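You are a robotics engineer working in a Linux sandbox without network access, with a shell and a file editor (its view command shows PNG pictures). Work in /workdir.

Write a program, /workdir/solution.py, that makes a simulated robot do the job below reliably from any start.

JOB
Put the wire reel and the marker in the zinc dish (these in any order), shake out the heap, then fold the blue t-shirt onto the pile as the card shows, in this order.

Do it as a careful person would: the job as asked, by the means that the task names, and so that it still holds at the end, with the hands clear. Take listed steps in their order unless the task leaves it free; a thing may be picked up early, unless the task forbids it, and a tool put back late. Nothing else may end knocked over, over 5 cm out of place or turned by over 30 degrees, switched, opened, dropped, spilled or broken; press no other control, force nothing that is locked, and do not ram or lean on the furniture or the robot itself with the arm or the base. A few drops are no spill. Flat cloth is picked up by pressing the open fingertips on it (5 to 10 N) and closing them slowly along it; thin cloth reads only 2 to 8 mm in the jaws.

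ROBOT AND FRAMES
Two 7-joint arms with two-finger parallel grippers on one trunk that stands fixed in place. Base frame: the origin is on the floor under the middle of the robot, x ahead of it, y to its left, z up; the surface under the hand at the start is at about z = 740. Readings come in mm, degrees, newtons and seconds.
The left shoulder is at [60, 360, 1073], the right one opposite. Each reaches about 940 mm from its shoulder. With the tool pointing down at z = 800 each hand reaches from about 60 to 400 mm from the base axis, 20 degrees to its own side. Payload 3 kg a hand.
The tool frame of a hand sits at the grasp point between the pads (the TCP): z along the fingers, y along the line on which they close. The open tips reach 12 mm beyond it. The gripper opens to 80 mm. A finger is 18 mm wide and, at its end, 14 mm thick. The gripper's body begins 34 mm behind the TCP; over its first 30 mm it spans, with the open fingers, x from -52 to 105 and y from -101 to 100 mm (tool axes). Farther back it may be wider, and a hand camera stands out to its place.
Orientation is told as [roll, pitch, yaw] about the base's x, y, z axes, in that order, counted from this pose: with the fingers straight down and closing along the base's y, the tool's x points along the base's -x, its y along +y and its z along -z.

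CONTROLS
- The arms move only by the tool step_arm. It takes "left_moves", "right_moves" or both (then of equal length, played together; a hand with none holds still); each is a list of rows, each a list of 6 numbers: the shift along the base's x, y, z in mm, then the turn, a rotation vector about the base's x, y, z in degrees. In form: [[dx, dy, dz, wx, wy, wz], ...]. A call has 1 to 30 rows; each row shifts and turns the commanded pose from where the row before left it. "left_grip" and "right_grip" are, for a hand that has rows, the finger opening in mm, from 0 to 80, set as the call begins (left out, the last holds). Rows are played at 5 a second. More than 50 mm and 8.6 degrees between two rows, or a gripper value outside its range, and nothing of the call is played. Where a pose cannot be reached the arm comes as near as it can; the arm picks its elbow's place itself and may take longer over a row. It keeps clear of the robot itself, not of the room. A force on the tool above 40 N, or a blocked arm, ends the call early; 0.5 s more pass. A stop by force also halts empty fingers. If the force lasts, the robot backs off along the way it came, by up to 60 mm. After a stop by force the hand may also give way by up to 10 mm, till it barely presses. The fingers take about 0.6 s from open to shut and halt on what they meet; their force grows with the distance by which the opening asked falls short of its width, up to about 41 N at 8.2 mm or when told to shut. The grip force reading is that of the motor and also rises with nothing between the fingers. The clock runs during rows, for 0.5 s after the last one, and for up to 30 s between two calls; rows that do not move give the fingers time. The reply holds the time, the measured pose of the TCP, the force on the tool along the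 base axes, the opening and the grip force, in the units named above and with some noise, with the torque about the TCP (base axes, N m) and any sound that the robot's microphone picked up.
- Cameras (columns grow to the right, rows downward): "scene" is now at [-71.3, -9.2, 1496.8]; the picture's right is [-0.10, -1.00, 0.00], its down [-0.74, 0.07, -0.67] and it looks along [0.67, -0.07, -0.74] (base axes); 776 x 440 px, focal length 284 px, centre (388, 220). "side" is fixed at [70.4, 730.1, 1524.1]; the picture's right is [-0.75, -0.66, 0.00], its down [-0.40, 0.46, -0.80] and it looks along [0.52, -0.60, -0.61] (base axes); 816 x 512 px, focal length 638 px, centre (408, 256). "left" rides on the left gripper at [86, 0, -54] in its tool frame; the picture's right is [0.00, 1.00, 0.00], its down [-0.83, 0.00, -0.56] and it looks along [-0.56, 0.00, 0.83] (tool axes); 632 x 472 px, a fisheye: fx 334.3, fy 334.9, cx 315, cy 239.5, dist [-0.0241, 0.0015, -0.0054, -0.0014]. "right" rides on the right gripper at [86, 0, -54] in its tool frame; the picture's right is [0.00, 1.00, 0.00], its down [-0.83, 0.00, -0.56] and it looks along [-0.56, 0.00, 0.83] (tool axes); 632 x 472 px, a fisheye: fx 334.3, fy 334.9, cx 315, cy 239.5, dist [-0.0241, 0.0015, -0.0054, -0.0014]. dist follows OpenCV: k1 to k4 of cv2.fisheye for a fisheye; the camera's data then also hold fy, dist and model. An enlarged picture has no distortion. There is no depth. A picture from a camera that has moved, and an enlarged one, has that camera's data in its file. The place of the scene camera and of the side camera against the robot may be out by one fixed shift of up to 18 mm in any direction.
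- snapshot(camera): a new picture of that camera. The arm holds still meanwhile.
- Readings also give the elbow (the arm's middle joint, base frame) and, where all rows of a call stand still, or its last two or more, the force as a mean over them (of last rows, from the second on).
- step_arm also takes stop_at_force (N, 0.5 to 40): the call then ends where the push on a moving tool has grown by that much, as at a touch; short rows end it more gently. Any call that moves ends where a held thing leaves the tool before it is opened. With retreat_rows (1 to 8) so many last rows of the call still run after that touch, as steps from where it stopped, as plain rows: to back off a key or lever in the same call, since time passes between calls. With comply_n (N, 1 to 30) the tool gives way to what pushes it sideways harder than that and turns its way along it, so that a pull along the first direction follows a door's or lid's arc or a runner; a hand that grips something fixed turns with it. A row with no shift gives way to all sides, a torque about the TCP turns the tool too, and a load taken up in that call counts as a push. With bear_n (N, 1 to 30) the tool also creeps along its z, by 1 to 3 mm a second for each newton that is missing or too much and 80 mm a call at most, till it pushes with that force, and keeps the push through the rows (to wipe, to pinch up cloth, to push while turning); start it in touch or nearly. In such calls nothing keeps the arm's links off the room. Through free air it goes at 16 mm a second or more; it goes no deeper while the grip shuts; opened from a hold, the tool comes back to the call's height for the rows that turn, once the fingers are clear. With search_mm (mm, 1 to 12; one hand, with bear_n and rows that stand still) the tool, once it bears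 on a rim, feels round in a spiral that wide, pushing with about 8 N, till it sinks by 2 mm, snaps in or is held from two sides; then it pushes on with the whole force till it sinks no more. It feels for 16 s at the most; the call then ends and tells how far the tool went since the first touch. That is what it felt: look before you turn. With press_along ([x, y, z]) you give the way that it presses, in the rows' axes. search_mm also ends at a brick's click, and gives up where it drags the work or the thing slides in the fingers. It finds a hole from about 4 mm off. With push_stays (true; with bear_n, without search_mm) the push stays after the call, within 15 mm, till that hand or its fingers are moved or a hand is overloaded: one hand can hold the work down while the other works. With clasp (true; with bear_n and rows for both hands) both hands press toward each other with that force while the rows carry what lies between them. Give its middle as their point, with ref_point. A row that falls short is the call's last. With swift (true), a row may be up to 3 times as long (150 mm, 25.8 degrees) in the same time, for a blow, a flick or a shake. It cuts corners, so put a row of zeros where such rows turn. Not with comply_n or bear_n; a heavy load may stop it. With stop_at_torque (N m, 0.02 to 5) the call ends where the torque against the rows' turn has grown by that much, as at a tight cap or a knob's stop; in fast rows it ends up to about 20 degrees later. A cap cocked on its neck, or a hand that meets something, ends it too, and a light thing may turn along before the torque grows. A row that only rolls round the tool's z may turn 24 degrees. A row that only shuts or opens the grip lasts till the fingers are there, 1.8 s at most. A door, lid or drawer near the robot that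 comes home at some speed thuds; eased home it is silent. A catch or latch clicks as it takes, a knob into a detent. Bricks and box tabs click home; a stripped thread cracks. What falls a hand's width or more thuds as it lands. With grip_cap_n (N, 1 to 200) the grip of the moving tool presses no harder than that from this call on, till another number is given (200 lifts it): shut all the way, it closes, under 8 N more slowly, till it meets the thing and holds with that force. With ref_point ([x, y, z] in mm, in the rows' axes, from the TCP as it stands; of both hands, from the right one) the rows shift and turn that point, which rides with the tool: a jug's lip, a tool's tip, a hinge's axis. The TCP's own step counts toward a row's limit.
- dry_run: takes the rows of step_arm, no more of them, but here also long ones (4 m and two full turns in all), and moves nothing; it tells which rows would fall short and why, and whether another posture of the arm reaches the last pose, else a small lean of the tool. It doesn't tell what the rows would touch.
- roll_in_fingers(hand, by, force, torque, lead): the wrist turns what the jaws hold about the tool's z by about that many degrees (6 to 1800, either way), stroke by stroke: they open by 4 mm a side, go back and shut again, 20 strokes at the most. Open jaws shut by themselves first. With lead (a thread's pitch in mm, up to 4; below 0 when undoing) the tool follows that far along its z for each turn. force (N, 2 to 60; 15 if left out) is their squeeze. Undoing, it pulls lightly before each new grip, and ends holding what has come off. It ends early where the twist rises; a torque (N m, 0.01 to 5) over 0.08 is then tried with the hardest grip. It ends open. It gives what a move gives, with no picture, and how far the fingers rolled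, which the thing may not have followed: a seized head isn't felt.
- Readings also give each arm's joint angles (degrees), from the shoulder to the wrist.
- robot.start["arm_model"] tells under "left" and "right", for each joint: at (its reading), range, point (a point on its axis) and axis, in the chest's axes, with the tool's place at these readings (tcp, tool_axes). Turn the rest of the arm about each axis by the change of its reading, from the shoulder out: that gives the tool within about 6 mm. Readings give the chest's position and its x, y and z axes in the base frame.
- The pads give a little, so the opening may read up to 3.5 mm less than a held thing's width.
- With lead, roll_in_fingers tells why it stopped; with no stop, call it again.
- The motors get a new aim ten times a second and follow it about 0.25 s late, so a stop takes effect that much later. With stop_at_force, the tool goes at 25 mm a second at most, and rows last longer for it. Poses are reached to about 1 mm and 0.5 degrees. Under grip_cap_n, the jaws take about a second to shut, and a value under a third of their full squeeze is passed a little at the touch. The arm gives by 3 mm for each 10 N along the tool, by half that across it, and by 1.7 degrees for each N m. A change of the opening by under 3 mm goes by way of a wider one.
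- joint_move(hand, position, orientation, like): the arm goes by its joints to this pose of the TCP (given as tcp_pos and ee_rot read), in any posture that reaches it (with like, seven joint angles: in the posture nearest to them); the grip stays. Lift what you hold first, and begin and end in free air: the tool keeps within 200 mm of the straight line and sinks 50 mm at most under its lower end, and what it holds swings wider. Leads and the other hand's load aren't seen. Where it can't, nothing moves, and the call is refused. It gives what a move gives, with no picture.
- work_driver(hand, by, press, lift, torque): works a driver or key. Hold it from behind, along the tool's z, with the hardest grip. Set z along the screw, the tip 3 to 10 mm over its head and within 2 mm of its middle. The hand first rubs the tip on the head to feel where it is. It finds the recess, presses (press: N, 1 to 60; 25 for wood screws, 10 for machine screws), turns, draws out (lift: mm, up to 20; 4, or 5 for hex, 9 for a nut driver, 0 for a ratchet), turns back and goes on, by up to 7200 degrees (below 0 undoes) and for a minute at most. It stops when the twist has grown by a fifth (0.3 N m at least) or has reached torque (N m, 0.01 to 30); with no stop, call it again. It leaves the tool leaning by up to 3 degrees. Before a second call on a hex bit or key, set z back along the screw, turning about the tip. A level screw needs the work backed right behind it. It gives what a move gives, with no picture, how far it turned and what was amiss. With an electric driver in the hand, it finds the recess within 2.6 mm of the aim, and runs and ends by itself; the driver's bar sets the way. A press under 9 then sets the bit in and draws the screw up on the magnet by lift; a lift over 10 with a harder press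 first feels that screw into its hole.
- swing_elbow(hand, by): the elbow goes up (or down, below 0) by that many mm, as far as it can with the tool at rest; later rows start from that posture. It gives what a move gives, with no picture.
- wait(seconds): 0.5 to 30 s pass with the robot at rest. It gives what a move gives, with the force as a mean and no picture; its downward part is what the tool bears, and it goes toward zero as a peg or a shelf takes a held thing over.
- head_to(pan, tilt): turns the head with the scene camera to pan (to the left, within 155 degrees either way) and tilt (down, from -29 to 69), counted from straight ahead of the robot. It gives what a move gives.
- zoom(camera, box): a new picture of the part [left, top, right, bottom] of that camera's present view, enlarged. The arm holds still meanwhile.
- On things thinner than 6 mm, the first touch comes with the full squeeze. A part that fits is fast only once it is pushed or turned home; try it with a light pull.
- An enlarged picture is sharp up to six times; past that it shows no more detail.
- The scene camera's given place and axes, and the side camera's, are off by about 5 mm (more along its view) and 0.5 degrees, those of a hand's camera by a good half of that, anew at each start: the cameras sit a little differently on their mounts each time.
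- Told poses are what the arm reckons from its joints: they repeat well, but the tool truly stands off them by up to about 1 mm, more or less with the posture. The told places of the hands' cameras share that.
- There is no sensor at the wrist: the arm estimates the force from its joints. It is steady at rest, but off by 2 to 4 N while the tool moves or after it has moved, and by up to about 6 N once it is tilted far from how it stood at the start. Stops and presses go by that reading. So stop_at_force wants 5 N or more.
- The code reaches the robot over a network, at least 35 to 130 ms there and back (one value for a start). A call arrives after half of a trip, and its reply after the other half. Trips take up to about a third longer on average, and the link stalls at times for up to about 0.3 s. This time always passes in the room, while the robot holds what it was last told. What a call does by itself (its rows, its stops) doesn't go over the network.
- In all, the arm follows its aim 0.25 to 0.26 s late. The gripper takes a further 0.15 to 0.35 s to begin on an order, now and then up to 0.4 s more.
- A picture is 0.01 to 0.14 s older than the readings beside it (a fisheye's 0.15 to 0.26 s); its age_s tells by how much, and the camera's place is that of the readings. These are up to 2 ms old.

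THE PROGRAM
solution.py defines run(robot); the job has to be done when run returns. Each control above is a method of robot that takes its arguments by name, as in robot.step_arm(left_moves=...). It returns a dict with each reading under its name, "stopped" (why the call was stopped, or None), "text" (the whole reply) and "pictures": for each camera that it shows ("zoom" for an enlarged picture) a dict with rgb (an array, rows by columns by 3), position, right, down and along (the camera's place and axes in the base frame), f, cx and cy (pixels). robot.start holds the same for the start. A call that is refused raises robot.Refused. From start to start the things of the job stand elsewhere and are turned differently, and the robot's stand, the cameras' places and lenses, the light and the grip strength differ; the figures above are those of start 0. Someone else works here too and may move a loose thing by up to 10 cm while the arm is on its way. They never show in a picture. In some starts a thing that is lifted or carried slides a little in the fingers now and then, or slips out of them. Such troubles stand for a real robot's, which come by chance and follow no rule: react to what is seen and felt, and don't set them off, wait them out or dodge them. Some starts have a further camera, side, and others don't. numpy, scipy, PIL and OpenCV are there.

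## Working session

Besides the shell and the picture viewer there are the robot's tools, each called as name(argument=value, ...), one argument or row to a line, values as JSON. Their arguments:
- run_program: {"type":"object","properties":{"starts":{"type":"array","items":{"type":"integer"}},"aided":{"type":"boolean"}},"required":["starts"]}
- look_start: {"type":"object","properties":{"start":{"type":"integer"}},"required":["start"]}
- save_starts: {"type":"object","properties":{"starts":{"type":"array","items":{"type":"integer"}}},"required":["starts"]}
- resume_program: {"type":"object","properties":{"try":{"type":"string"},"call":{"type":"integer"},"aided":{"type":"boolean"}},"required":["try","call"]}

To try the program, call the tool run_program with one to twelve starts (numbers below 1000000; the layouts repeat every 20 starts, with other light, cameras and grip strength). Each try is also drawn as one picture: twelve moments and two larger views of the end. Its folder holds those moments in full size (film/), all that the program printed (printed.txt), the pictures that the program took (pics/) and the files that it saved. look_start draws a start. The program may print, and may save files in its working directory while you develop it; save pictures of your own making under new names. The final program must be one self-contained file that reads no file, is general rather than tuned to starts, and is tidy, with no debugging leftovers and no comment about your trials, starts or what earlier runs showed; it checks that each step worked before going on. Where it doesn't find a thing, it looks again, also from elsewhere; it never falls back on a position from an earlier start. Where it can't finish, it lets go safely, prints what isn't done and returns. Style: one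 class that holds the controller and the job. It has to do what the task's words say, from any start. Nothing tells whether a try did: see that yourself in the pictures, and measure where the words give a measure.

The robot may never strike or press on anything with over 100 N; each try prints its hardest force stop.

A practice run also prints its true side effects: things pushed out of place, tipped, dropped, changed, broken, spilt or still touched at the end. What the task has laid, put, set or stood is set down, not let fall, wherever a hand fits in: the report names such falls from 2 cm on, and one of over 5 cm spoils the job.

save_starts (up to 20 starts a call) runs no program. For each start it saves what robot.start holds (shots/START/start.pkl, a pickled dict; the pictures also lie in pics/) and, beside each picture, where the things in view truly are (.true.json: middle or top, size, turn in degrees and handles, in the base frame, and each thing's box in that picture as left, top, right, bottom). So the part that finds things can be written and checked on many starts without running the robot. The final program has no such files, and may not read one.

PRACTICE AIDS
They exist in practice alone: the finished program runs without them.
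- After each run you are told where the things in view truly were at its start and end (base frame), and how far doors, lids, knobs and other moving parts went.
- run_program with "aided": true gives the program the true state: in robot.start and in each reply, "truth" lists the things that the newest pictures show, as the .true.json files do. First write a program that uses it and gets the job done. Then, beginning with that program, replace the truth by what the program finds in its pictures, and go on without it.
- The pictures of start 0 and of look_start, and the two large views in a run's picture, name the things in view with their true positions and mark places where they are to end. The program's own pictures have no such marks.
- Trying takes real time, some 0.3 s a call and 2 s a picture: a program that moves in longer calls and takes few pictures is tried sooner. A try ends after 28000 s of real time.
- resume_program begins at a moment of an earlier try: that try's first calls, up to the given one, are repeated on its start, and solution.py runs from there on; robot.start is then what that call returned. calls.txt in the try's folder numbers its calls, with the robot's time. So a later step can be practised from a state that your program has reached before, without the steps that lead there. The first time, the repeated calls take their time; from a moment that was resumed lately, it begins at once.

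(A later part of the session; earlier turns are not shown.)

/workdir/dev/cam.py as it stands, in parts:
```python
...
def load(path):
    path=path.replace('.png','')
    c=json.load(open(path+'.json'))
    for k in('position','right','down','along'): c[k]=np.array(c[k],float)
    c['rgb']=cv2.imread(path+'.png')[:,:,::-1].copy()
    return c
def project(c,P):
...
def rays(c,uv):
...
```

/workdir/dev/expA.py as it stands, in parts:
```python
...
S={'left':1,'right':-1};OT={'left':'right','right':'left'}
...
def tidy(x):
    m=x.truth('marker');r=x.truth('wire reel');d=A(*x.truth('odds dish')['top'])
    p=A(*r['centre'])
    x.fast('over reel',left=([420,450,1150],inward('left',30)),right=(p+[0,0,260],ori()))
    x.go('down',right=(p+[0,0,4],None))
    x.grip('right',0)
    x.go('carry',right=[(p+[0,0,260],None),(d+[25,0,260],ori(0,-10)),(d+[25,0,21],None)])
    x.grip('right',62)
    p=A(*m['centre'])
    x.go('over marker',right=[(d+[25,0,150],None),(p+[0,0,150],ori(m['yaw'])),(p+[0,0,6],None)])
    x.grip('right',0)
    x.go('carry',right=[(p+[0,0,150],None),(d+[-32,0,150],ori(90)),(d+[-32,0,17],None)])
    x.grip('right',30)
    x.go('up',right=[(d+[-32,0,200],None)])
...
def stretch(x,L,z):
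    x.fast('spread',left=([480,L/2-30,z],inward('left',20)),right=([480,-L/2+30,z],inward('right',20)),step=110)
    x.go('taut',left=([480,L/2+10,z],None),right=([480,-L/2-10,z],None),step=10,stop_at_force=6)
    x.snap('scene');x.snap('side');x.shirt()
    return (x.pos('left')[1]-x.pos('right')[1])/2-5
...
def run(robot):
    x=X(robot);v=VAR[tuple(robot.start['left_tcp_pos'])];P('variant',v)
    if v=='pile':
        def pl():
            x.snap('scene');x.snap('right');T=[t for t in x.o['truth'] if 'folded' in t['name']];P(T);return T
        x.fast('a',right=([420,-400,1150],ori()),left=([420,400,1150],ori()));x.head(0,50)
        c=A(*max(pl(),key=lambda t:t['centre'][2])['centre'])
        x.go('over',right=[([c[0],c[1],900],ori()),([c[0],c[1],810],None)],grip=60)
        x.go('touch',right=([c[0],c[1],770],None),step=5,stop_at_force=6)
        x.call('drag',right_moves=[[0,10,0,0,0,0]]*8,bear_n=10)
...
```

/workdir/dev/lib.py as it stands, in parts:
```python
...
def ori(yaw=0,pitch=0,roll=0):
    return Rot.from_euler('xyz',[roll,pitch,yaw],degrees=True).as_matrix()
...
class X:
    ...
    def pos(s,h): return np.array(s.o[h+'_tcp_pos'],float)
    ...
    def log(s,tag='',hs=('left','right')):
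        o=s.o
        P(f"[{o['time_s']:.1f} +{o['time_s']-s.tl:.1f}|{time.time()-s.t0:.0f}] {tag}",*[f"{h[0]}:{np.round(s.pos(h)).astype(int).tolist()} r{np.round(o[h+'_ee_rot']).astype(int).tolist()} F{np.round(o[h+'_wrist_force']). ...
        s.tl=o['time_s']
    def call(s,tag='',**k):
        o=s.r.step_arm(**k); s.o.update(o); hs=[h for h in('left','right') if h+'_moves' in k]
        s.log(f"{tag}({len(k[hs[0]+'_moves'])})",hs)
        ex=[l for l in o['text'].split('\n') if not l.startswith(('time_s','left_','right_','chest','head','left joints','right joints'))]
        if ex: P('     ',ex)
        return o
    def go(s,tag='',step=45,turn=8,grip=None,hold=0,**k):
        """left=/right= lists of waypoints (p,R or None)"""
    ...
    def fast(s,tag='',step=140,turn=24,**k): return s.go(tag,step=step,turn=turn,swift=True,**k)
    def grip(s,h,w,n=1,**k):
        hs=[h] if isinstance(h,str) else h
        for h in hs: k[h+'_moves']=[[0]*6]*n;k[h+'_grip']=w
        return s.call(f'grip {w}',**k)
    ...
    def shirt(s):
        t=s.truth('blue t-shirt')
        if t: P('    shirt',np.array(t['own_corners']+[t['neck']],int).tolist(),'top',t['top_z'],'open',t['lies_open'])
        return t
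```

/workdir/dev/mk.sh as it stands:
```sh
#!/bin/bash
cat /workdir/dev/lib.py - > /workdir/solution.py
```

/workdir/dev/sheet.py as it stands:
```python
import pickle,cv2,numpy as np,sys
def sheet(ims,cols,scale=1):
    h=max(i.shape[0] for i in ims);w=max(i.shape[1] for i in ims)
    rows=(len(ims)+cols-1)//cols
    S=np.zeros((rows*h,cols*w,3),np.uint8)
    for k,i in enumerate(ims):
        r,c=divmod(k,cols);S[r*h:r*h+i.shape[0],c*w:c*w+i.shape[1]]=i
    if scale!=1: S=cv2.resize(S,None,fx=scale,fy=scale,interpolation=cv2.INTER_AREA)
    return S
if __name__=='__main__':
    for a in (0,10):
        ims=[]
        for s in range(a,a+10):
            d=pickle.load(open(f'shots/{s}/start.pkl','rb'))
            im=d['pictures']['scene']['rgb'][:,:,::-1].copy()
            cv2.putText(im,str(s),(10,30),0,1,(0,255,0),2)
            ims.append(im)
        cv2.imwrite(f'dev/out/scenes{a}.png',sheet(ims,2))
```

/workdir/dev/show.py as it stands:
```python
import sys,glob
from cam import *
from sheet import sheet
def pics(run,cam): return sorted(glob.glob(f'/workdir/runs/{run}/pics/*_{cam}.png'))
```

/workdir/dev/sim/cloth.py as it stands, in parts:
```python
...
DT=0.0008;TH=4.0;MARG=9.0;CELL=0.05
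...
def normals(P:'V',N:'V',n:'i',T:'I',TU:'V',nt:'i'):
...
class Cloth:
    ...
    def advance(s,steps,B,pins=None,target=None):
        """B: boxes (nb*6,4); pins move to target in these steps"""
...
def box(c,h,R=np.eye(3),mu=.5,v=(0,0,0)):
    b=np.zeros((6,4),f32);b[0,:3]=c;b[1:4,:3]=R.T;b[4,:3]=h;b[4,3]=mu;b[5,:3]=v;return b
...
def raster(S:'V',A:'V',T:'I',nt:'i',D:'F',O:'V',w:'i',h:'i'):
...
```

```bash
cd /workdir/dev/sim && cat > world.py <<'E'
"""Stand-in for the robot: same calls, rough physics."""
import numpy as np,cv2,json,pickle,os,sys
from scipy.spatial.transform import Rotation as Rot
from cloth import *
sys.path.insert(0,'/workdir/dev')
from cam import project
R0=np.diag([-1.,1,-1]);HS=('left','right');TICK=24*DT
def rv(v): return cv2.Rodrigues(np.asarray(v,float))[0]
def vr(R): return Rot.from_matrix(R).as_rotvec()
def rz(a): return rv([0,0,np.radians(a)])
MODEL=pickle.load(open('/workdir/shots/3/start.pkl','rb'))['arm_model']
class Arm:
    def __init__(s,h):
        m=MODEL[h];s.at=np.radians(m['at']);s.pt=np.array(m['point'])+[0,0,1073];s.ax=np.array(m['axis']);s.ax/=np.linalg.norm(s.ax,axis=1)[:,None]
        s.tcp=np.array(m['tcp'])+[0,0,1073];s.R=Rot.from_matrix(np.array(m['tool_axes']).T).as_matrix();s.lim=np.radians(m['range'])
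    def fk(s,q):
        R=np.eye(3);t=np.zeros(3);P=[];A=[]
        for p,a,d in zip(s.pt,s.ax,q-s.at):
            w=R@p+t;P.append(w);A.append(R@a);R=R@rv(a*d);t=w-R@p
        return R@s.tcp+t,R@s.R,np.array(P),np.array(A)
    def ik(s,q,p,R,n=25,pull=.03):
        q=q.copy();home=np.radians([0,-10,0,120,0,66,0])
        for k in range(n):
            t,Q,P,A=s.fk(q);e=np.r_[p-t,vr(R@Q.T)*300]
            if k>2 and abs(e).max()<.2: break
            J=np.r_[np.cross(A,t-P).T,A.T*300]
            for _ in range(2):
                Ji=J.T@np.linalg.inv(J@J.T+np.eye(6)*(60+np.linalg.norm(e)*30));d=Ji@e
                if k<2:
                    u=(q-s.lim.mean(1))/(np.ptp(s.lim,axis=1)/2)
                    d+=(np.eye(7)-Ji@J)@((home-q)*[1,1,1,0,.5,0,.2]*pull-u**9*.5)
                out=(q+d<s.lim[:,0])|(q+d>s.lim[:,1])
                if not out.any(): break
                J[:,out]=0
            q=np.clip(q+d*min(1,.3/abs(d).max()),s.lim[:,0],s.lim[:,1])
        return q
def quad(o,a,b,col,step=60):
    o,a,b=[np.array(v,float) for v in(o,a,b)];n,m=[max(1,int(np.linalg.norm(v)/step)) for v in(a,b)]
    P=(o+np.linspace(0,1,n+1)[:,None,None]*a+np.linspace(0,1,m+1)[None,:,None]*b).reshape(-1,3)
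    i=(np.arange(n)[:,None]*(m+1)+np.arange(m)).ravel();T=np.r_[np.c_[i,i+1,i+m+1],np.c_[i+1,i+m+2,i+m+1]]
    N=np.cross(a,b);sh=.6+.4*abs(N[2])/np.linalg.norm(N)
    return P,T,np.tile([*(np.array(col)*sh),0],(len(P),1))
def cube(c,h,R,col,step=60):
    M=[]
    for k in range(3):
        a,b,n=[R[:,(k+j)%3]*h[(k+j)%3] for j in range(3)]
        M+=[quad(c-a-b+n*e,2*a,2*b,col,step) for e in(1,-1)]
    return M
def tube(a,b,r,col,cap=1):
    a,b=np.array(a,float),np.array(b,float);d=b-a;L=np.linalg.norm(d);d/=L;u=np.cross(d,[.3,.5,.81]);u/=np.linalg.norm(u);v=np.cross(d,u)
    pr=[(-r*cap,0),(-.7*r*cap,.7*r)]+[(x,r) for x in np.linspace(0,L,5)]+[(L+.7*r*cap,.7*r),(L+r*cap,0)];t=np.linspace(0,2*np.pi,17)
    P=np.concatenate([a+d*x+q*(np.cos(t)[:,None]*u+np.sin(t)[:,None]*v) for x,q in pr]);i=(np.arange(8)[:,None]*17+np.arange(16)).ravel()
    return P,np.r_[np.c_[i,i+1,i+17],np.c_[i+1,i+18,i+17]],np.tile([*col,0.],(len(P),1))
def join(M):
    o=np.cumsum([0]+[len(m[0]) for m in M])
    return np.concatenate([m[0] for m in M]),np.concatenate([m[1]+k for m,k in zip(M,o)]),np.concatenate([m[2] for m in M])
BLUE=(58,70,98)
TEX=np.zeros((700,800,3),np.uint8);TEX[:]=BLUE;cv2.ellipse(TEX,(400,175),(17,27),0,0,360,(215,135,35),-1);cv2.putText(TEX,'METAL SHOP',(330,240),0,.75,(205,200,195),4)
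class Refused(Exception): pass
class Robot:
    Refused=Refused
    def __init__(s,start,aided=False,out=None,flat=None,slip=0,c=13):
        s.rng=g=np.random.default_rng(start);s.aided=aided;s.out=out;s.k=0;s.t=0;s.slip=slip;s.notes=[]
        d=pickle.load(open(f'/workdir/shots/{start%20}/start.pkl','rb'));tr={t['name']:t for t in json.load(open(f'/workdir/shots/{start%20}/pics/000_scene.true.json'))['things']}
        s.off=off={0:-100,8:-100,9:-100,16:-100,18:-100,4:-200}.get(start%20,0)
        s.arm={h:Arm(h) for h in HS};s.q={h:np.radians(d[h+'_joint angles']) for h in HS}
        s.p={};s.R={}
        for h in HS: s.p[h],s.R[h]=s.arm[h].fk(s.q[h])[:2]
        s.w={h:80. for h in HS};s.want=dict(s.w);s.pin={h:None for h in HS};s.held={h:None for h in HS};s.F={h:np.zeros(3) for h in HS};s.closing={h:None for h in HS}
        s.pan,s.tilt=d['head pan, tilt'];s.f=g.uniform(264,361);s.gain=g.uniform(.75,1.2)*g.uniform(.95,1.05,3)
        v=g.normal(size=3);s.err={'scene':(v/np.linalg.norm(v)*g.uniform(0,18)+g.normal(0,3,3),rv(g.normal(0,.005,3)))}
        for h in HS: s.err[h]=(g.normal(0,1.6,3),rv(g.normal(0,.003,3)))
        s.obj={n:dict(p=np.array(tr.get(n,{'centre':p})['centre'],float),R=rz(tr.get(n,{'yaw':80})['yaw']),h=np.array(hh)) for n,p,hh in(('wire reel',[400,170+off,754],[24,24,14]),('marker',[420,-290+off,749],[55,9,9]))}
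        s.pile=np.array([g.uniform(451,473),g.uniform(-576,-552)+off,760]);s.pR=rz(g.uniform(-1,2));s.dish=np.array([763,-525+off,744.])
        s.c=C=Cloth(c=c);C.keep=0;C.cmax=.06;C.mu=.45;s.awake=0
        s.fixed=[box([640,-110+off,700],[400,640,42]),box(s.pile,[186,143,21],s.pR),box([640,-800+off,1000],[600,50,500]),box([1110,0,1000],[50,1200,600]),box([-40,0,700],[200,600,42]),box([640,900+off,700],[400,330,42]),box([677,470+off,760],[85,85,30])]
        if flat is not None:
            x,y,a,face=flat;C.P[:,:3]=np.c_[340-C.UV[:,1],-C.UV[:,0]*face,C.P[:,2]*0]@rz(a).T+[x,y,742.1]
        else: s.heap(start,np.array(tr['blue t-shirt']['centre'][:2]))
        C.O[:]=C.P;normals(C.P,C.N,C.n,C.T,C.TU,len(C.T))
        o=off;M=[quad([240,-750+o,740],[800,0,0],[0,1280,0],(165,112,85),40),quad([1060,-750+o,0],[0,2500,0],[0,0,2500],(215,150,130)),quad([-500,-752+o,0],[1560,0,0],[0,0,2500],(190,130,112)),quad([-500,-750+o,0],[1560,0,0],[0,2500,0],(70,62,58),100),
           quad([-300,-520,740],[460,0,0],[0,1040,0],(62,60,58)),quad([240,530+o,740],[800,0,0],[0,1200,0],(100,93,88)),quad([840,-700+o,742],[0,390,0],[120,0,280],(235,220,190)),quad([400,594+o,750],[320,0,0],[0,240,0],(225,170,90))]
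        for k in range(4): M.append(quad([840+52+6,-400+o-k*85,742+135],[0,45,0],[25,0,60],(66,80,112)))
        M+=cube(np.array([677,470+o,760]),[85,85,30],rz(20),(190,70,60))+cube(s.dish-[0,0,2],[67,82,2],np.eye(3),(140,135,130))
        for a in(1,-1): M+=cube(s.dish+[a*66,0,10],[1,82,12],np.eye(3),(150,145,140))+cube(s.dish+[0,a*81,10],[67,1,12],np.eye(3),(150,145,140))
        M+=cube(s.pile+[8,0,-10],[180,143,10],s.pR,BLUE)+cube(s.pile+[-9,0,9],[177,143,9.5],s.pR,BLUE)
        P,T,A=quad(s.pile+s.pR@[-186,143,19],s.pR@[354,0,0],s.pR@[0,-286,0],BLUE,20);L=(P-s.pile)@s.pR;M.append((P,T,np.c_[-L[:,1],186-L[:,0],L[:,0]*0+1,L[:,0]*0+1]))
        s.room=join(M);s.start=s.reply();s.start['arm_model']=MODEL;s.start['pictures']={c:s.picture(c) for c in('scene',)+HS}
    def heap(s,start,xy):
        C=s.c;f=f'/workdir/dev/sim/heap{start%40}.npy'
        if not os.path.exists(f):
            g=np.random.default_rng(start%40);C.P[:,:3]=np.c_[C.UV[:,0],C.UV[:,1],C.P[:,2]*0+1400];p=np.argsort(np.linalg.norm(C.UV-C.UV[g.integers(C.n)],axis=1))[:4]
            C.P[:,:2]-=C.P[p,:2].mean(0);C.O[:]=C.P;B=box([0,0,700],[900,900,42]);a=C.P[p,:3].copy();C.damp=1-4*DT;ph=g.uniform(0,7,2)
            for k in range(230): z=max(0,k-70)/160;C.advance(24,B,p,a+[40*np.sin(z*9+ph[0])*min(1,z*5),40*np.sin(z*7+ph[1])*min(1,z*5),400-990*z] if k else a+[0,0,0]) if k else C.P.__iadd__(np.array([0,0,400,0],f32)) is None or C.O.__iadd__(np.array([0,0,400,0],f32))
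            for k in range(30): C.advance(24,B)
            P=C.P[:,:3].copy();P[:,:2]-=(P[:,:2].max(0)+P[:,:2].min(0))/2;P[:,:2]*=np.minimum(1,220/np.ptp(P[:,:2],axis=0));P[:,2]=742+(P[:,2]-742)*140/(P[:,2].max()-742);np.save(f,P);C.damp=1-.8*DT
        C.P[:,:3]=np.load(f)+[*xy,0]
    def under(s,p,cloth=True):
        z=740 if 240<p[0]<1040 or p[0]<160 else 0
        L=(p-s.pile)@s.pR
        if abs(L[0])<190 and abs(L[1])<147: z=779
        if cloth:
            m=(np.hypot(*(s.c.P[:,:2]-p[:2]).T)<20)&(s.c.P[:,2]<p[2]+10);z+=min(14,m.sum()/6.4*2)
        return z
    def floor(s,h,p,R):
        """lowest height of the TCP"""
        w=s.w[h]/2;tips=np.array([[a*9,b*(w+e),12] for a in(1,-1) for b in(1,-1) for e in(0,10)]+[[a,b,-34] for a in(-40,40) for b in(-100,100)]+[[105,0,-54]])@R.T
        t=tips[tips[:,2].argmin()];return s.under(p+t*[1,0,0])-t[2]
    def tick(s,pose):
        C=s.c;B=list(s.fixed);pins=[];tg=[]
        for h in HS:
            p0=s.p[h]
            if h in pose: s.p[h],s.R[h]=pose[h]
            p,R=s.p[h],s.R[h];s.fingers(h)
            if s.held[h]: n,lp,lR=s.held[h];s.obj[n].update(p=p+R@lp,R=R@lR)
            if s.awake<=0 and h in pose and np.linalg.norm(C.P[:,:3]-p,axis=1).min()<15 and s.want[h]<s.w[h]: s.awake=1
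            if s.pin[h] is not None:
                i,a,b,t0=s.pin[h];f=min(1,(s.t-t0)/.6);pins.append(i);tg.append((a+(b-a)*f)@R.T+p);s.awake=1.2
                if s.slip and p[2]>830 and s.rng.random()<s.slip*TICK: s.pin[h]=None;s.w[h]=0;s.slipped=True;s.notes.append(f'slip {h} {s.t:.0f}')
            elif p[2]>790:
                for e in(1,-1): B.append(box(p0+R@[0,e*(s.w[h]/2+9),-14],[10,9,22],R,.3,(p-p0)/24))
            B.append(box(p0+R@[0,0,-80],[34,100,42],R,.3,(p-p0)/24))
        if s.awake>0:
            C.advance(24,np.concatenate(B),np.concatenate(pins) if pins else None,np.concatenate(tg) if pins else None)
            if C.speed/DT<60: s.awake-=TICK
            else: s.awake-=TICK/3
        s.t+=TICK
        for h in HS: s.F[h]=np.zeros(3)
        if len(pins)==2:
            d=s.p['left']-s.p['right'];L=np.linalg.norm(d);G=np.linalg.norm(C.UV[pins[0]][:,None]-C.UV[pins[1]],axis=2).min();D=np.linalg.norm(tg[0][:,None]-tg[1],axis=2).min()
            F=max(0,D-G*1.01-3)*.35;s.F={'left':-d/L*F,'right':d/L*F}
            if F>35: h=HS[s.rng.integers(2)];s.pin[h]=None;s.w[h]=0;s.notes.append(f'torn out {h} {s.t:.0f}')
    def fingers(s,h):
        w,want,p,R,C=s.w[h],s.want[h],s.p[h],s.R[h],s.c
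        if want>w+.5:
            if s.pin[h] is not None and want>8: s.pin[h]=None;s.awake=1.2
            if s.held[h]:
                o=s.obj[s.held[h][0]];z=(744 if abs(o['p']-s.dish)[:2].max()<70 else 740)+o['h'][2];s.notes.append(f"set {s.held[h][0]} fall {o['p'][2]-z:.0f}");o['p'][2]=z;s.held[h]=None
            s.w[h]=min(want,w+130*TICK);s.closing[h]=None
        elif want<w-.01:
            if s.closing[h] is None:
                s.closing[h]=0
                for n,o in s.obj.items():
                    L=(o['p']-p)@R
                    if abs(L[0])<o['h'][0]*.8 and abs(L[1])<w/2 and abs(L[2])<20: L[1]=0;s.held[h]=(n,L,R.T@o['R']);s.closing[h]=o['h'][1]*2-1
                if want<8 and not s.held[h] and s.pin[h] is None:
                    L=(C.P[:,:3].astype(float)-p)@R;press=p[2]<s.floor(h,p,R)+3
                    if press:
                        up=R.T@[0,0,1];ax=np.cross([0,1,0],up);ax/=np.linalg.norm(ax);hh=(L-[0,0,12])@up;m=(abs((L-[0,0,12])@ax)<12)&(abs(L[:,1])<w/2+7)&(hh<45)
                    else: m=(abs(L[:,0])<12)&(abs(L[:,1])<w/2+3)&(L[:,2]<14)&(L[:,2]>-34)
                    i=np.nonzero(m)[0]
                    if len(i):
                        a=L[i];b=a.copy()
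                        if press:
                            hh=np.clip(hh[i]-hh[i].min(),0,14);y=a[:,1];lo,hi=y.min(),y.max();tent=np.minimum(y-lo if lo<-w/2+10 else 99,hi-y if hi>w/2-10 else 99)+0*y
                            if tent.min()<90: b[:,1]=y*.15+np.sign(y)*hh*.7;b+=up*(tent*.8)[:,None]
                            else: i=i[:0]
                        else: b[:,1]=(a[:,1]-a[:,1].mean())*min(1,10/(np.ptp(a[:,1])+.1))
                    if len(i): s.pin[h]=(i,a,b,s.t);s.closing[h]=min(9,2+len(i)*.12)
            s.w[h]=max(want,s.closing[h],w-130*TICK)
    def play(s,path,stop=None,bear=False):
        """path: per row (duration, {hand:(p,R)})"""
        hs=list(path[0][1]);K={h:[(s.p[h],s.R[h])]+[r[1][h] for r in path] for h in hs};T=np.r_[0,np.cumsum([r[0] for r in path])]
        V={h:[vr(b[1]@a[1].T) for a,b in zip(K[h],K[h][1:])] for h in hs};F0={h:np.linalg.norm(s.F[h]) for h in hs};why=None;t=0;end=T[-1]+.65
        while t<end:
            t+=TICK;pose={}
            u=np.interp(t-np.linspace(.08,.42,9),T,np.arange(len(T)))
            for h in hs:
                k=np.minimum(u.astype(int),len(T)-2);p=np.mean([K[h][j][0]+(K[h][j+1][0]-K[h][j][0])*(x-j) for j,x in zip(k,u)],0);x=u.mean();j=min(int(x),len(T)-2);R=rv(V[h][j]*(x-j))@K[h][j][1]
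                if why: p,R=s.p[h],s.R[h]
                elif p[2]<860:
                    z=s.floor(h,p,R)
                    if bear: p[2]=max(z,s.p[h][2]-(0 if s.want[h]<s.w[h] and s.pin[h] is not None else 16*TICK))
                    elif p[2]<z-(stop or 40)*.3 and p[2]<s.p[h][2]+1e-3 and s.pin[h] is None or p[2]<z-22:
                        why=f'stopped ({h} hand): touch';end=t+.5;p[2]=z+1
                        if not stop: s.notes.append(f'HIT {h} {s.t:.0f} {p.round()}')
                pose[h]=(p,R)
            s.tick(pose)
            if not why and any(np.linalg.norm(s.F[h])-F0[h]>(stop or 40) for h in hs): why='stopped: force';end=t+.5
            if getattr(s,'slipped',0) and not why: why='stopped: the held thing left the tool';end=t+.5
            s.slipped=False
            if t>=end and any(abs(s.w[h]-max(s.want[h],s.closing[h] or 0))>.1 for h in hs) and t<T[-1]+1.8: end=t+.1
        for h in hs:
            if s.p[h][2]<860 and s.p[h][2]<s.floor(h,s.p[h],s.R[h])+.5: s.F[h][2]+=7
            if why or bear: s.q[h]=s.arm[h].ik(s.q[h],s.p[h],s.R[h])
        return why
    def rows(s,k,dry=False):
        hs=[h for h in HS if k.get(h+'_moves') is not None];M={h:np.array(k[h+'_moves'],float) for h in hs};n=len(M[hs[0]]);f=3 if k.get('swift') else 1
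        if not 1<=n<=30 or any(len(m)!=n for m in M.values()): raise Refused('rows')
        if not dry and any(np.linalg.norm(m[:,:3],axis=1).max()>50*f or np.linalg.norm(m[:,3:],axis=1).max()>8.6*f for m in M.values()): raise Refused('row too long')
        if k.get('swift') and k.get('bear_n'): raise Refused('swift with bear')
        cur={h:(s.p[h],s.R[h]) for h in hs};q=dict(s.q);path=[];short={}
        for r in range(n):
            pose={};T=.2
            for h in hs:
                m=M[h][r];cur[h]=(cur[h][0]+m[:3],rv(np.radians(m[3:]))@cur[h][1]);pose[h]=cur[h]
                if m.any():
                    q1=s.arm[h].ik(q[h],*cur[h]);T=max(T,abs(q1-q[h]).max()/1.7);q[h]=q1;p,R=s.arm[h].fk(q1)[:2]
                    e=np.linalg.norm(p-cur[h][0])
                    if e>3: short[h]=f'{h} hand out of reach: row {r+1} short by {e:.0f} mm at {cur[h][0].round()} q{np.degrees(q1).round()}';pose[h]=(p,R)
                    if k.get('stop_at_force'): T=max(T,np.linalg.norm(m[:3])/25)
                elif path: pose[h]=path[-1][1][h]
            path.append((T,pose))
        return hs,path,q,list(short.values())
    def step_arm(s,**k):
        hs,path,q,short=s.rows(k);s.q=q
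        for h in hs:
            g=k.get(h+'_grip')
            if g is not None:
                if not 0<=g<=80: raise Refused('grip')
                s.want[h]=g
                if g>0 and s.pin[h] is None and not s.held[h]: s.closing[h]=None
        s.notes+=short
        return s.reply(s.play(path,k.get('stop_at_force'),bool(k.get('bear_n'))),'\n'.join(short))
    def dry_run(s,**k): return s.reply(None,'\n'.join(s.rows(k,True)[3]))
    def joint_move(s,hand,position,orientation,like=None):
        a=s.arm[hand];R=Rot.from_euler('xyz',orientation,degrees=True).as_matrix()@R0;q0=s.q[hand];q=a.ik(q0 if like is None else np.radians(like),np.array(position,float),R,100,0)
        if np.linalg.norm(a.fk(q)[0]-position)>3: raise Refused('unreachable')
        n=int(abs(q-q0).max()/.2)+2;s.q[hand]=q
        return s.reply(s.play([(.2,{hand:a.fk(q0+(q-q0)*(k+1)/n)[:2]}) for k in range(n)]))
    def swing_elbow(s,hand,by): return s.wait(1)
    def wait(s,seconds):
        for _ in range(int(seconds/TICK)): s.tick({})
        return s.reply()
    def head_to(s,pan,tilt): s.pan,s.tilt=pan,tilt;return s.wait(1.3)
    def snapshot(s,camera): o=s.wait(.08);o['pictures']={camera:s.picture(camera)};return o
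    def zoom(s,camera,box): o=s.wait(.08);o['pictures']={'zoom':s.picture(camera,box)};return o
    def reply(s,why=None,text=''):
        o=dict(stopped=why,text=text+('\n'+why if why else ''),time_s=round(s.t,1),pictures={});o['head pan, tilt']=[s.pan,s.tilt];o['chest position']=[0,0,1073.];o['chest axes']=np.eye(3).tolist()
        for h in HS:
            o.update({h+'_tcp_pos':s.p[h].round(1).tolist(),h+'_ee_rot':Rot.from_matrix(s.R[h]@R0).as_euler('xyz',degrees=True).round(1).tolist(),h+'_wrist_force':(s.F[h]+s.rng.normal(0,1,3)).round(1).tolist(),h+'_gripper_width':round(float(s.w[h]),1),h+'_gripper_force':30.*(s.want[h]<s.w[h]),h+'_joint angles':np.degrees(s.q[h]).round(1).tolist(),h+'_elbow':s.arm[h].fk(s.q[h])[2][3].round().tolist()})
        if s.aided:
            pt=lambda u,v:s.at(u,v).round().tolist();P=s.c.P
            o['truth']=[dict(name=n,centre=b['p'].tolist(),yaw=np.degrees(np.arctan2(b['R'][1,0],b['R'][0,0]))) for n,b in s.obj.items()]+[dict(name='odds dish',top=s.dish.tolist()),dict(name='folded blue t-shirt',centre=(s.pile+[0,0,9]).tolist(),yaw=-90+np.degrees(vr(s.pR)[2])),
                dict(name='blue t-shirt',centre=P[:,:3].mean(0).round().tolist(),own_corners=[pt(-245,680),pt(245,680),pt(350,215),pt(-350,215)],neck=pt(0,22),top_z=float(P[:,2].max().round()),lies_open=0)]
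        return o
    def at(s,u,v): return s.c.P[np.hypot(s.c.UV[:,0]-u,s.c.UV[:,1]-v).argmin(),:3].astype(float)
    def camera(s,name):
        if name=='scene':
            a,t=np.radians([s.tilt-13.5,s.tilt]);Z=rz(s.pan)
            return dict(position=[-164,0,1561.3]+Z@[114*np.cos(a),0,-114*np.sin(a)],right=Z@[0,-1,0],down=Z@[-np.sin(t),0,-np.cos(t)],along=Z@[np.cos(t),0,-np.sin(t)],f=s.f,cx=388.,cy=220.),(440,776)
        R=s.R[name]
        return dict(position=s.p[name]+R@[86,0,-54],right=R@[0,1,0],down=R@[-.8256,0,-.5643],along=R@[-.5643,0,.8256],f=334.3,fy=334.9,cx=315.,cy=239.5,dist=np.array([-.0241,.0015,-.0054,-.0014]),model='fisheye'),(472,632)
    def meshes(s,arms=True):
        C=s.c;M=[s.room]
        for n,o in s.obj.items(): M+=[tube(o['p']-o['R'][:,2]*14,o['p']+o['R'][:,2]*14,24,(215,95,30),0)] if n=='wire reel' else [tube(o['p']-o['R'][:,0]*55,o['p']+o['R'][:,0]*55,9,(215,170,30),0)]
        for h in HS*arms:
            p,R=s.p[h],s.R[h];P=s.arm[h].fk(s.q[h])[2];W=(225,218,212)
            M+=[tube(P[0]-[0,0,300],P[0],75,W),tube(P[0],P[2],66,W),tube(P[2],P[3],72,W),tube(P[3],P[4],56,W),tube(P[4],p-R[:,2]*210,50,W),tube(p-R[:,2]*210,p-R[:,2]*135,42,W)]+cube(p+R@[0,0,-72],[28,98,30],R,W,25)
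            for e in(1,-1): M+=cube(p+R@[0,e*(s.w[h]/2+7),-2],[9,7,14],R,(45,42,42),10)+cube(p+R@[0,e*(s.w[h]/2+12),-29],[9,9,13],R,W,10)
        return M
    def render(s,c,shape,arms=True):
        C=s.c;Q=C.P[C.T,:3];n=np.cross(Q[:,1]-Q[:,0],Q[:,2]-Q[:,0]);front=((c['position']-Q[:,0])*n).sum(1)<0
        N=C.N[C.T,:3];sh=.55+.55*abs(N@[-.45,.2,.87]);A=np.concatenate([C.UV[C.T,:2],sh[...,None],np.broadcast_to(np.where(front,1,2)[:,None,None],(len(Q),3,1))],2)
        P,T,A=join(s.meshes(arms)+[(Q.reshape(-1,3),np.arange(len(Q)*3).reshape(-1,3),A.reshape(-1,4))])
        d=P-c['position'];r=np.linalg.norm(d,axis=1);z=d@c['along'];S=np.zeros((len(P),4),f32);S[:,:2]=np.clip(project(c,P),-3000,4000);S[:,2]=np.where((z>r*.28)&(r>20),1000/r,-1)
        O=np.zeros((*shape,4),f32);O[...,:3]=90;raster(S,A.astype(f32),np.ascontiguousarray(T,i32),len(T),np.zeros(shape,f32),O,shape[1],shape[0])
        im=O[...,:3].copy();m=O[...,3]>.5;o=O[m]
        im[m]=np.where(o[:,3:]<1.5,TEX[np.clip(o[:,1],0,699).astype(int),np.clip(o[:,0]+400,0,799).astype(int)],BLUE)*o[:,2:3]
        return im
    def picture(s,name,box=None):
        c,shape=s.camera(name)
        if box is not None:
            from cam import rays
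            b=np.array(box,float).reshape(2,2)
            if name!='scene':
                r=rays(c,b);b=np.c_[r@c['right'],r@c['down']]/(r@c['along'])[:,None];c={k:v for k,v in c.items() if k not in('fy','dist','model')}
            else: b=(b-[c['cx'],c['cy']])/c['f']
            f=min(shape[1]/np.ptp(b[:,0]),shape[1]/np.ptp(b[:,1]));shape=tuple(int(np.ptp(b[:,k])*f) for k in(1,0));c.update(f=f,cx=-b[0,0]*f,cy=-b[0,1]*f)
        dp,dR=s.err[name];t=dict(c);Bs=np.stack([c['right'],c['down'],c['along']],1);t['right'],t['down'],t['along']=(Bs@dR).T;t['position']=c['position']+(dp if name=='scene' else Bs@dp)
        im=cv2.GaussianBlur(s.render(t,shape),(0,0),.7)*s.gain+s.rng.normal(0,2,(*shape,3));c['rgb']=np.clip(im,0,255).astype(np.uint8);c['age_s']=.1;s.k+=1
        if s.out: cv2.imwrite(f'{s.out}/{s.k:03d}_{name}.jpg',c['rgb'][:,:,::-1])
        return c
    def view(s,at=None,half=480,n=420,side=False):
        at=np.array([600,-130+s.off,740.]) if at is None else np.array(at,float)
        c=dict(position=at+[0,0,6000],right=np.array([0,-1.,0]),down=np.array([-1.,0,0]),along=np.array([0,0,-1.]),f=6000*n/2/half,cx=n*.65,cy=n/2)
        if side: c.update(position=at+[-3000,0,1500],down=np.array([-.447,0,-.894]),along=np.array([.894,0,-.447]),f=3354*n/2/half)
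        return s.render(c,(n,int(n*1.3)),False).clip(0,255).astype(np.uint8)[:,:,::-1].copy()
    def score(s):
        L=(s.c.P[:,:3]-s.pile)@s.pR;lo,hi=L.min(0),L.max(0);N=s.c.N[np.hypot(s.c.UV[:,0],s.c.UV[:,1]-200)<40,2].mean()
        return dict(far=round(hi[0]-186),near=round(-186-lo[0]),left=round(hi[1]-143),right=round(-143-lo[1]),top=round(hi[2]-19),printup=round(-float(N),1),neck=((s.at(0,22)-s.pile)@s.pR)[:2].round().tolist(),indish=[bool(abs(o['p']-s.dish)[:2].max()<60) for o in s.obj.values()])
E
cat > t2.py <<'E'
from world import *
import time
from sheet import sheet
ims=[]
for st in (3,5):
    t=time.time();r=Robot(st);print(time.time()-t)
    ims+=[r.start['pictures'][c]['rgb'][:,:,::-1] for c in('scene','right')]
r=Robot(3,flat=(560,0,0,1));t=time.time();ims+=[r.picture('scene')['rgb'][:,:,::-1],r.view()];print(time.time()-t)
cv2.imwrite('../out/a.png',sheet(ims,2,.7))
E
python3 t2.py
```

```text
2.2934675216674805
2.2384040355682373
0.10159444808959961
```

View /workdir/dev/out/a.png

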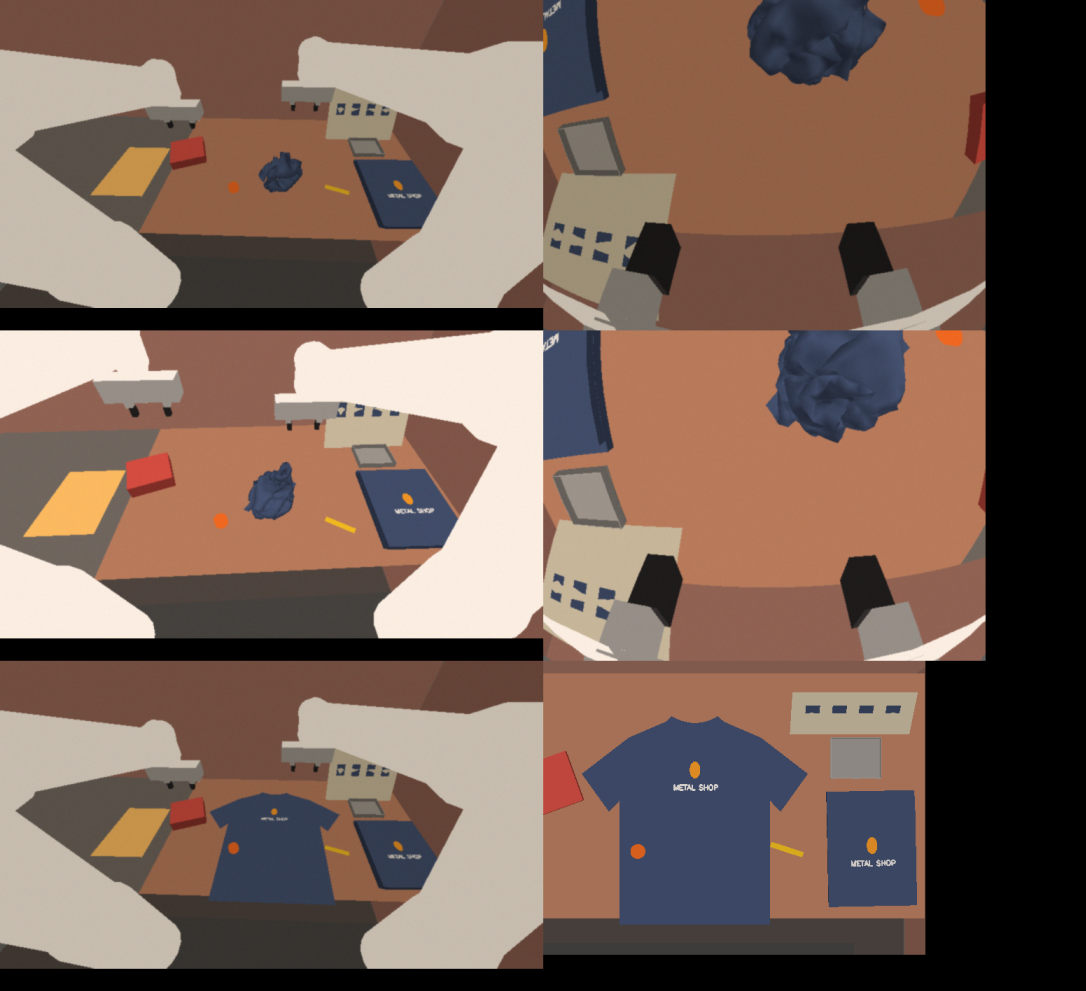

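```bash
cd /workdir/dev; cat > /tmp/a.py <<'E'
import sys,re,os;sys.path.insert(0,'/workdir/dev')
from show import *
ims=[]
for r in ['007_start1','007_start10','007_start13','007_start2','007_start3','007_start5','007_start6','007_start7','007_start11','007_start12','007_start14']:
    L=[eval(l.split('shirt')[1].split('top')[0]) for l in open(f'/workdir/runs/{r}/log.txt') if '   shirt' in l]
    p=pics(r,'scene')
    for k in (1,2,3):
        c=load(p[k]);C=np.array(L[k],float)
        if k>1 and (C[:,2].max()<1600): continue
        if k==1 and len(ims)>16: continue
        xs,zs=np.meshgrid(np.arange(200,-200,-1.6),np.arange(1690,780,-1.6));uv=project(c,np.stack([xs*0+480,xs,zs],-1)).astype('f')
        im=cv2.remap(c['rgb'],uv[...,0],uv[...,1],1)[:,:,::-1].copy();im=(255*(im/255)**.7).astype('uint8')
        for n,q in zip('HHSSN',C):
            q=c['position']+(q-c['position'])*(480-c['position'][0])/(q[0]-c['position'][0]);cv2.putText(im,n,(int((200-q[1])/1.6)-4,int((1690-q[2])/1.6)+4),0,.4,(0,255,0),1)
        cv2.putText(im,r[9:]+' '+str(k),(5,20),0,.6,(0,255,0),2);ims.append(im)
cv2.imwrite('/workdir/dev/out/a.png',sheet(ims,8))
E
python3 /tmp/a.py
```

```text
(no output)
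```

View /workdir/dev/out/a.png

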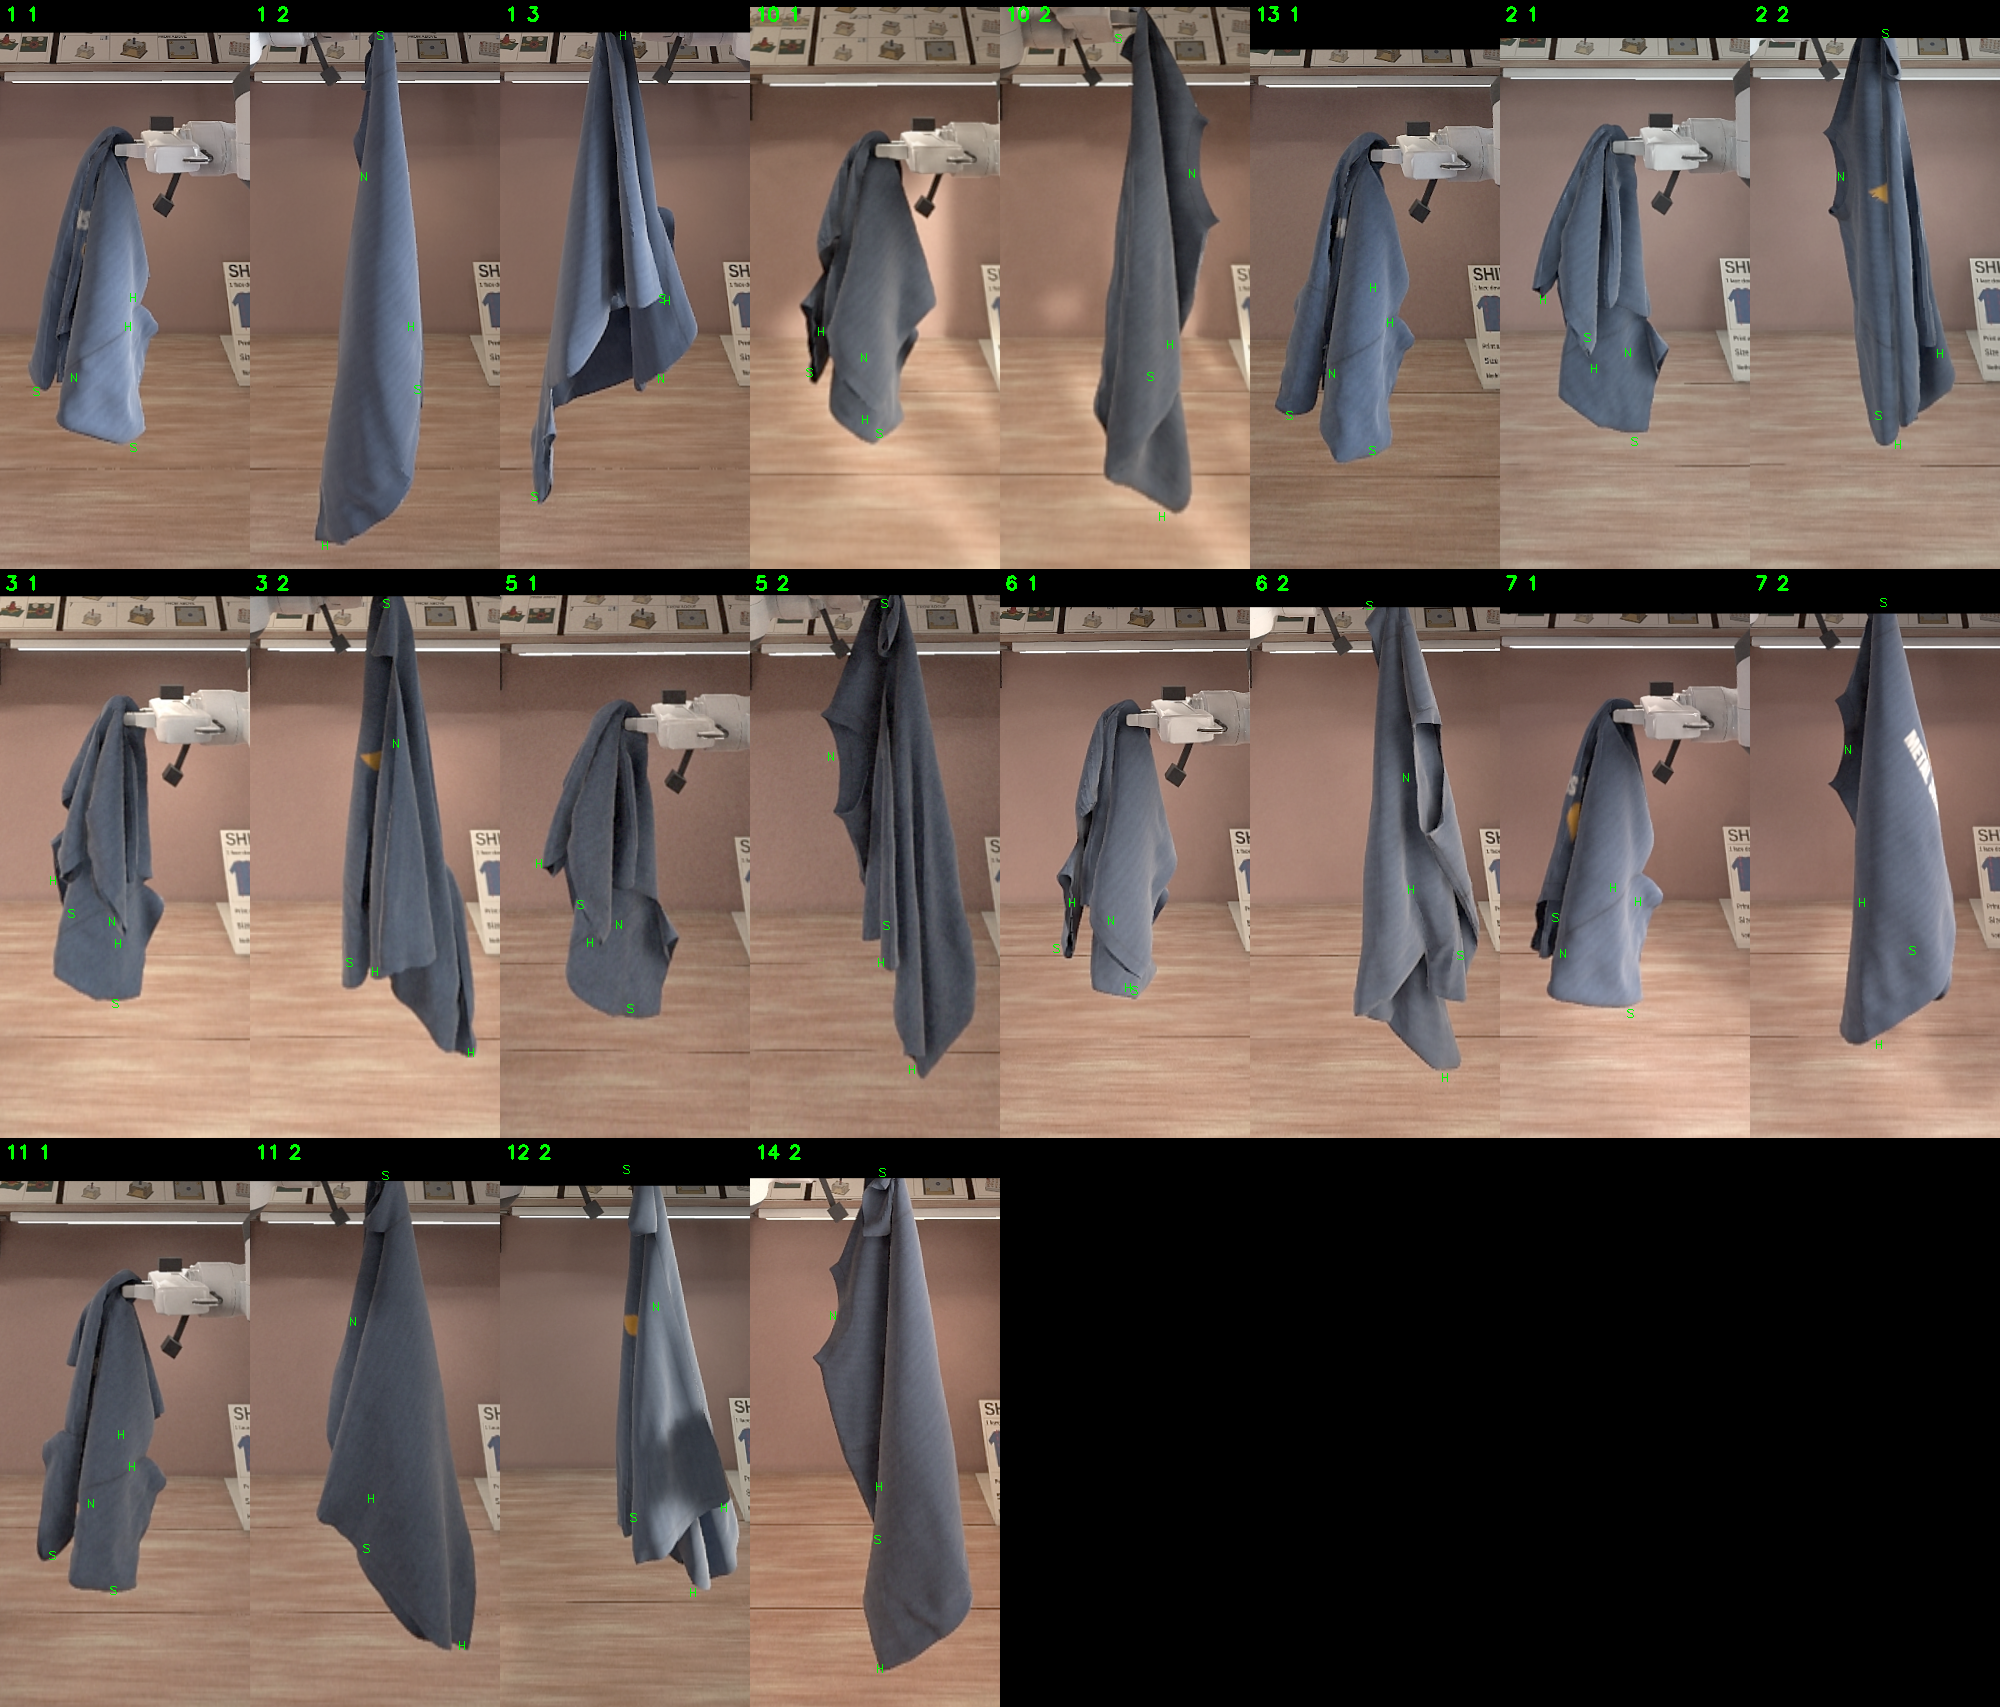

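```bash
cd /workdir/dev/sim && cat > f1.py <<'E'
from world import *
import time,copy
from sheet import sheet
os.makedirs('/tmp/w',exist_ok=True);os.chdir('/tmp/w')
from lib import X,ori,frame,A
SH={'left':A(60,360),'right':A(60,-360)}
def pose(h,p,close,tilt=None):
    """closing direction (deg), leaning away from the shoulder as reach asks"""
    d=np.array(p[:2])-SH[h];r=np.linalg.norm(d);t=np.interp(r,[250,400,740,880],[-25,0,0,40]) if tilt is None else tilt
    yaw=(close-90+90)%180-90
    return rv(np.radians(t)*np.array([d[1],-d[0],0])/r)@ori(yaw)
class Y(X):
    def log(s,*a): pass
    def pinch(s,pts,close,w=36):
        R={h:pose(h,pts[h],close[h]) for h in pts}
        s.fast('over',**{h:[([*pts[h][:2],880],R[h]),([*pts[h][:2],s.r.floor(h,np.array([*pts[h][:2],800.]),R[h]@np.diag([-1,1,-1]))+12],None)] for h in pts},grip=w,step=110)
        s.call('bear',**{h+'_moves':[[0]*6]*5 for h in pts},bear_n=7)
        s.call('shut',**{h+'_moves':[[0]*6] for h in pts},**{h+'_grip':0 for h in pts},bear_n=7)
    def arc(s,to,close,height,z=775,n=10,w=40):
        a={h:s.pos(h) for h in to};W={h:[] for h in to}
        for t in np.linspace(0,np.pi,n+1)[1:]:
            for h in to:
                f=(1-np.cos(t))/2;p=a[h]+(np.r_[to[h][:2],z]-a[h])*f+[0,0,height[h]*np.sin(t)];W[h].append((p,pose(h,p,close[h])))
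        s.go('arc',**W);s.grip(list(to),w);s.go('up',**{h:(s.pos(h)+[0,0,100],None) for h in to})
def fold(r,x,yc):
    ims=[]
    for sg,far,near in((1,'left','right'),(-1,'right','left')):
        u=sg*np.sign(r.at(200,600)[1]-yc);S=r.at(u*345,195);H=r.at(u*235,665);m=lambda p:A(p[0],2*(yc+sg*140)-p[1]+sg*8)
        x.fast(**{far:([600,SH[far][1]*.8,1000],ori()),near:([400,SH[near][1]*.3,950],ori())})
        x.pinch({far:S,near:H},{far:90,near:90});x.arc({far:m(S),near:m(H)},{far:90,near:90},{far:130,near:65});ims.append(r.view())
    top=r.at(76,0)[0];hx=r.at(0,680)[0];pts={'left':A(hx+15,yc+115),'right':A(hx+15,yc-115)};cl={'left':0,'right':0}
    x.pinch(pts,cl);x.arc({h:A(2*(top-372)-p[0]-10,p[1]) for h,p in pts.items()},cl,{h:190 for h in pts},z=785,n=14);ims.append(r.view())
    return ims
if __name__=='__main__':
    c=float(sys.argv[1]);r=Robot(3,flat=(585,-10,0,-1),c=c);r.c.keep=4;r.c.cmax=.3
    for o in r.obj.values(): o['p']=r.dish+[0,0,10]
    x=Y(r);t=time.time();ims=fold(r,x,-10);print(time.time()-t,r.t,r.notes)
    pickle.dump(r,open(f'/tmp/w/packet{c:.0f}.pkl','wb'));cv2.imwrite(f'/workdir/dev/out/a{c:.0f}.png',sheet(ims,3))
E
python3 f1.py 13 & python3 f1.py 20; wait;  python3 -c "
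import cv2,numpy as np;cv2.imwrite('../out/a.png',np.vstack([cv2.imread('../out/a%d.png'%k) for k in (13,20)]))"
```

```text
1.194387674331665 37.228800000000426 []
1.207303762435913 37.228800000000426 []
```

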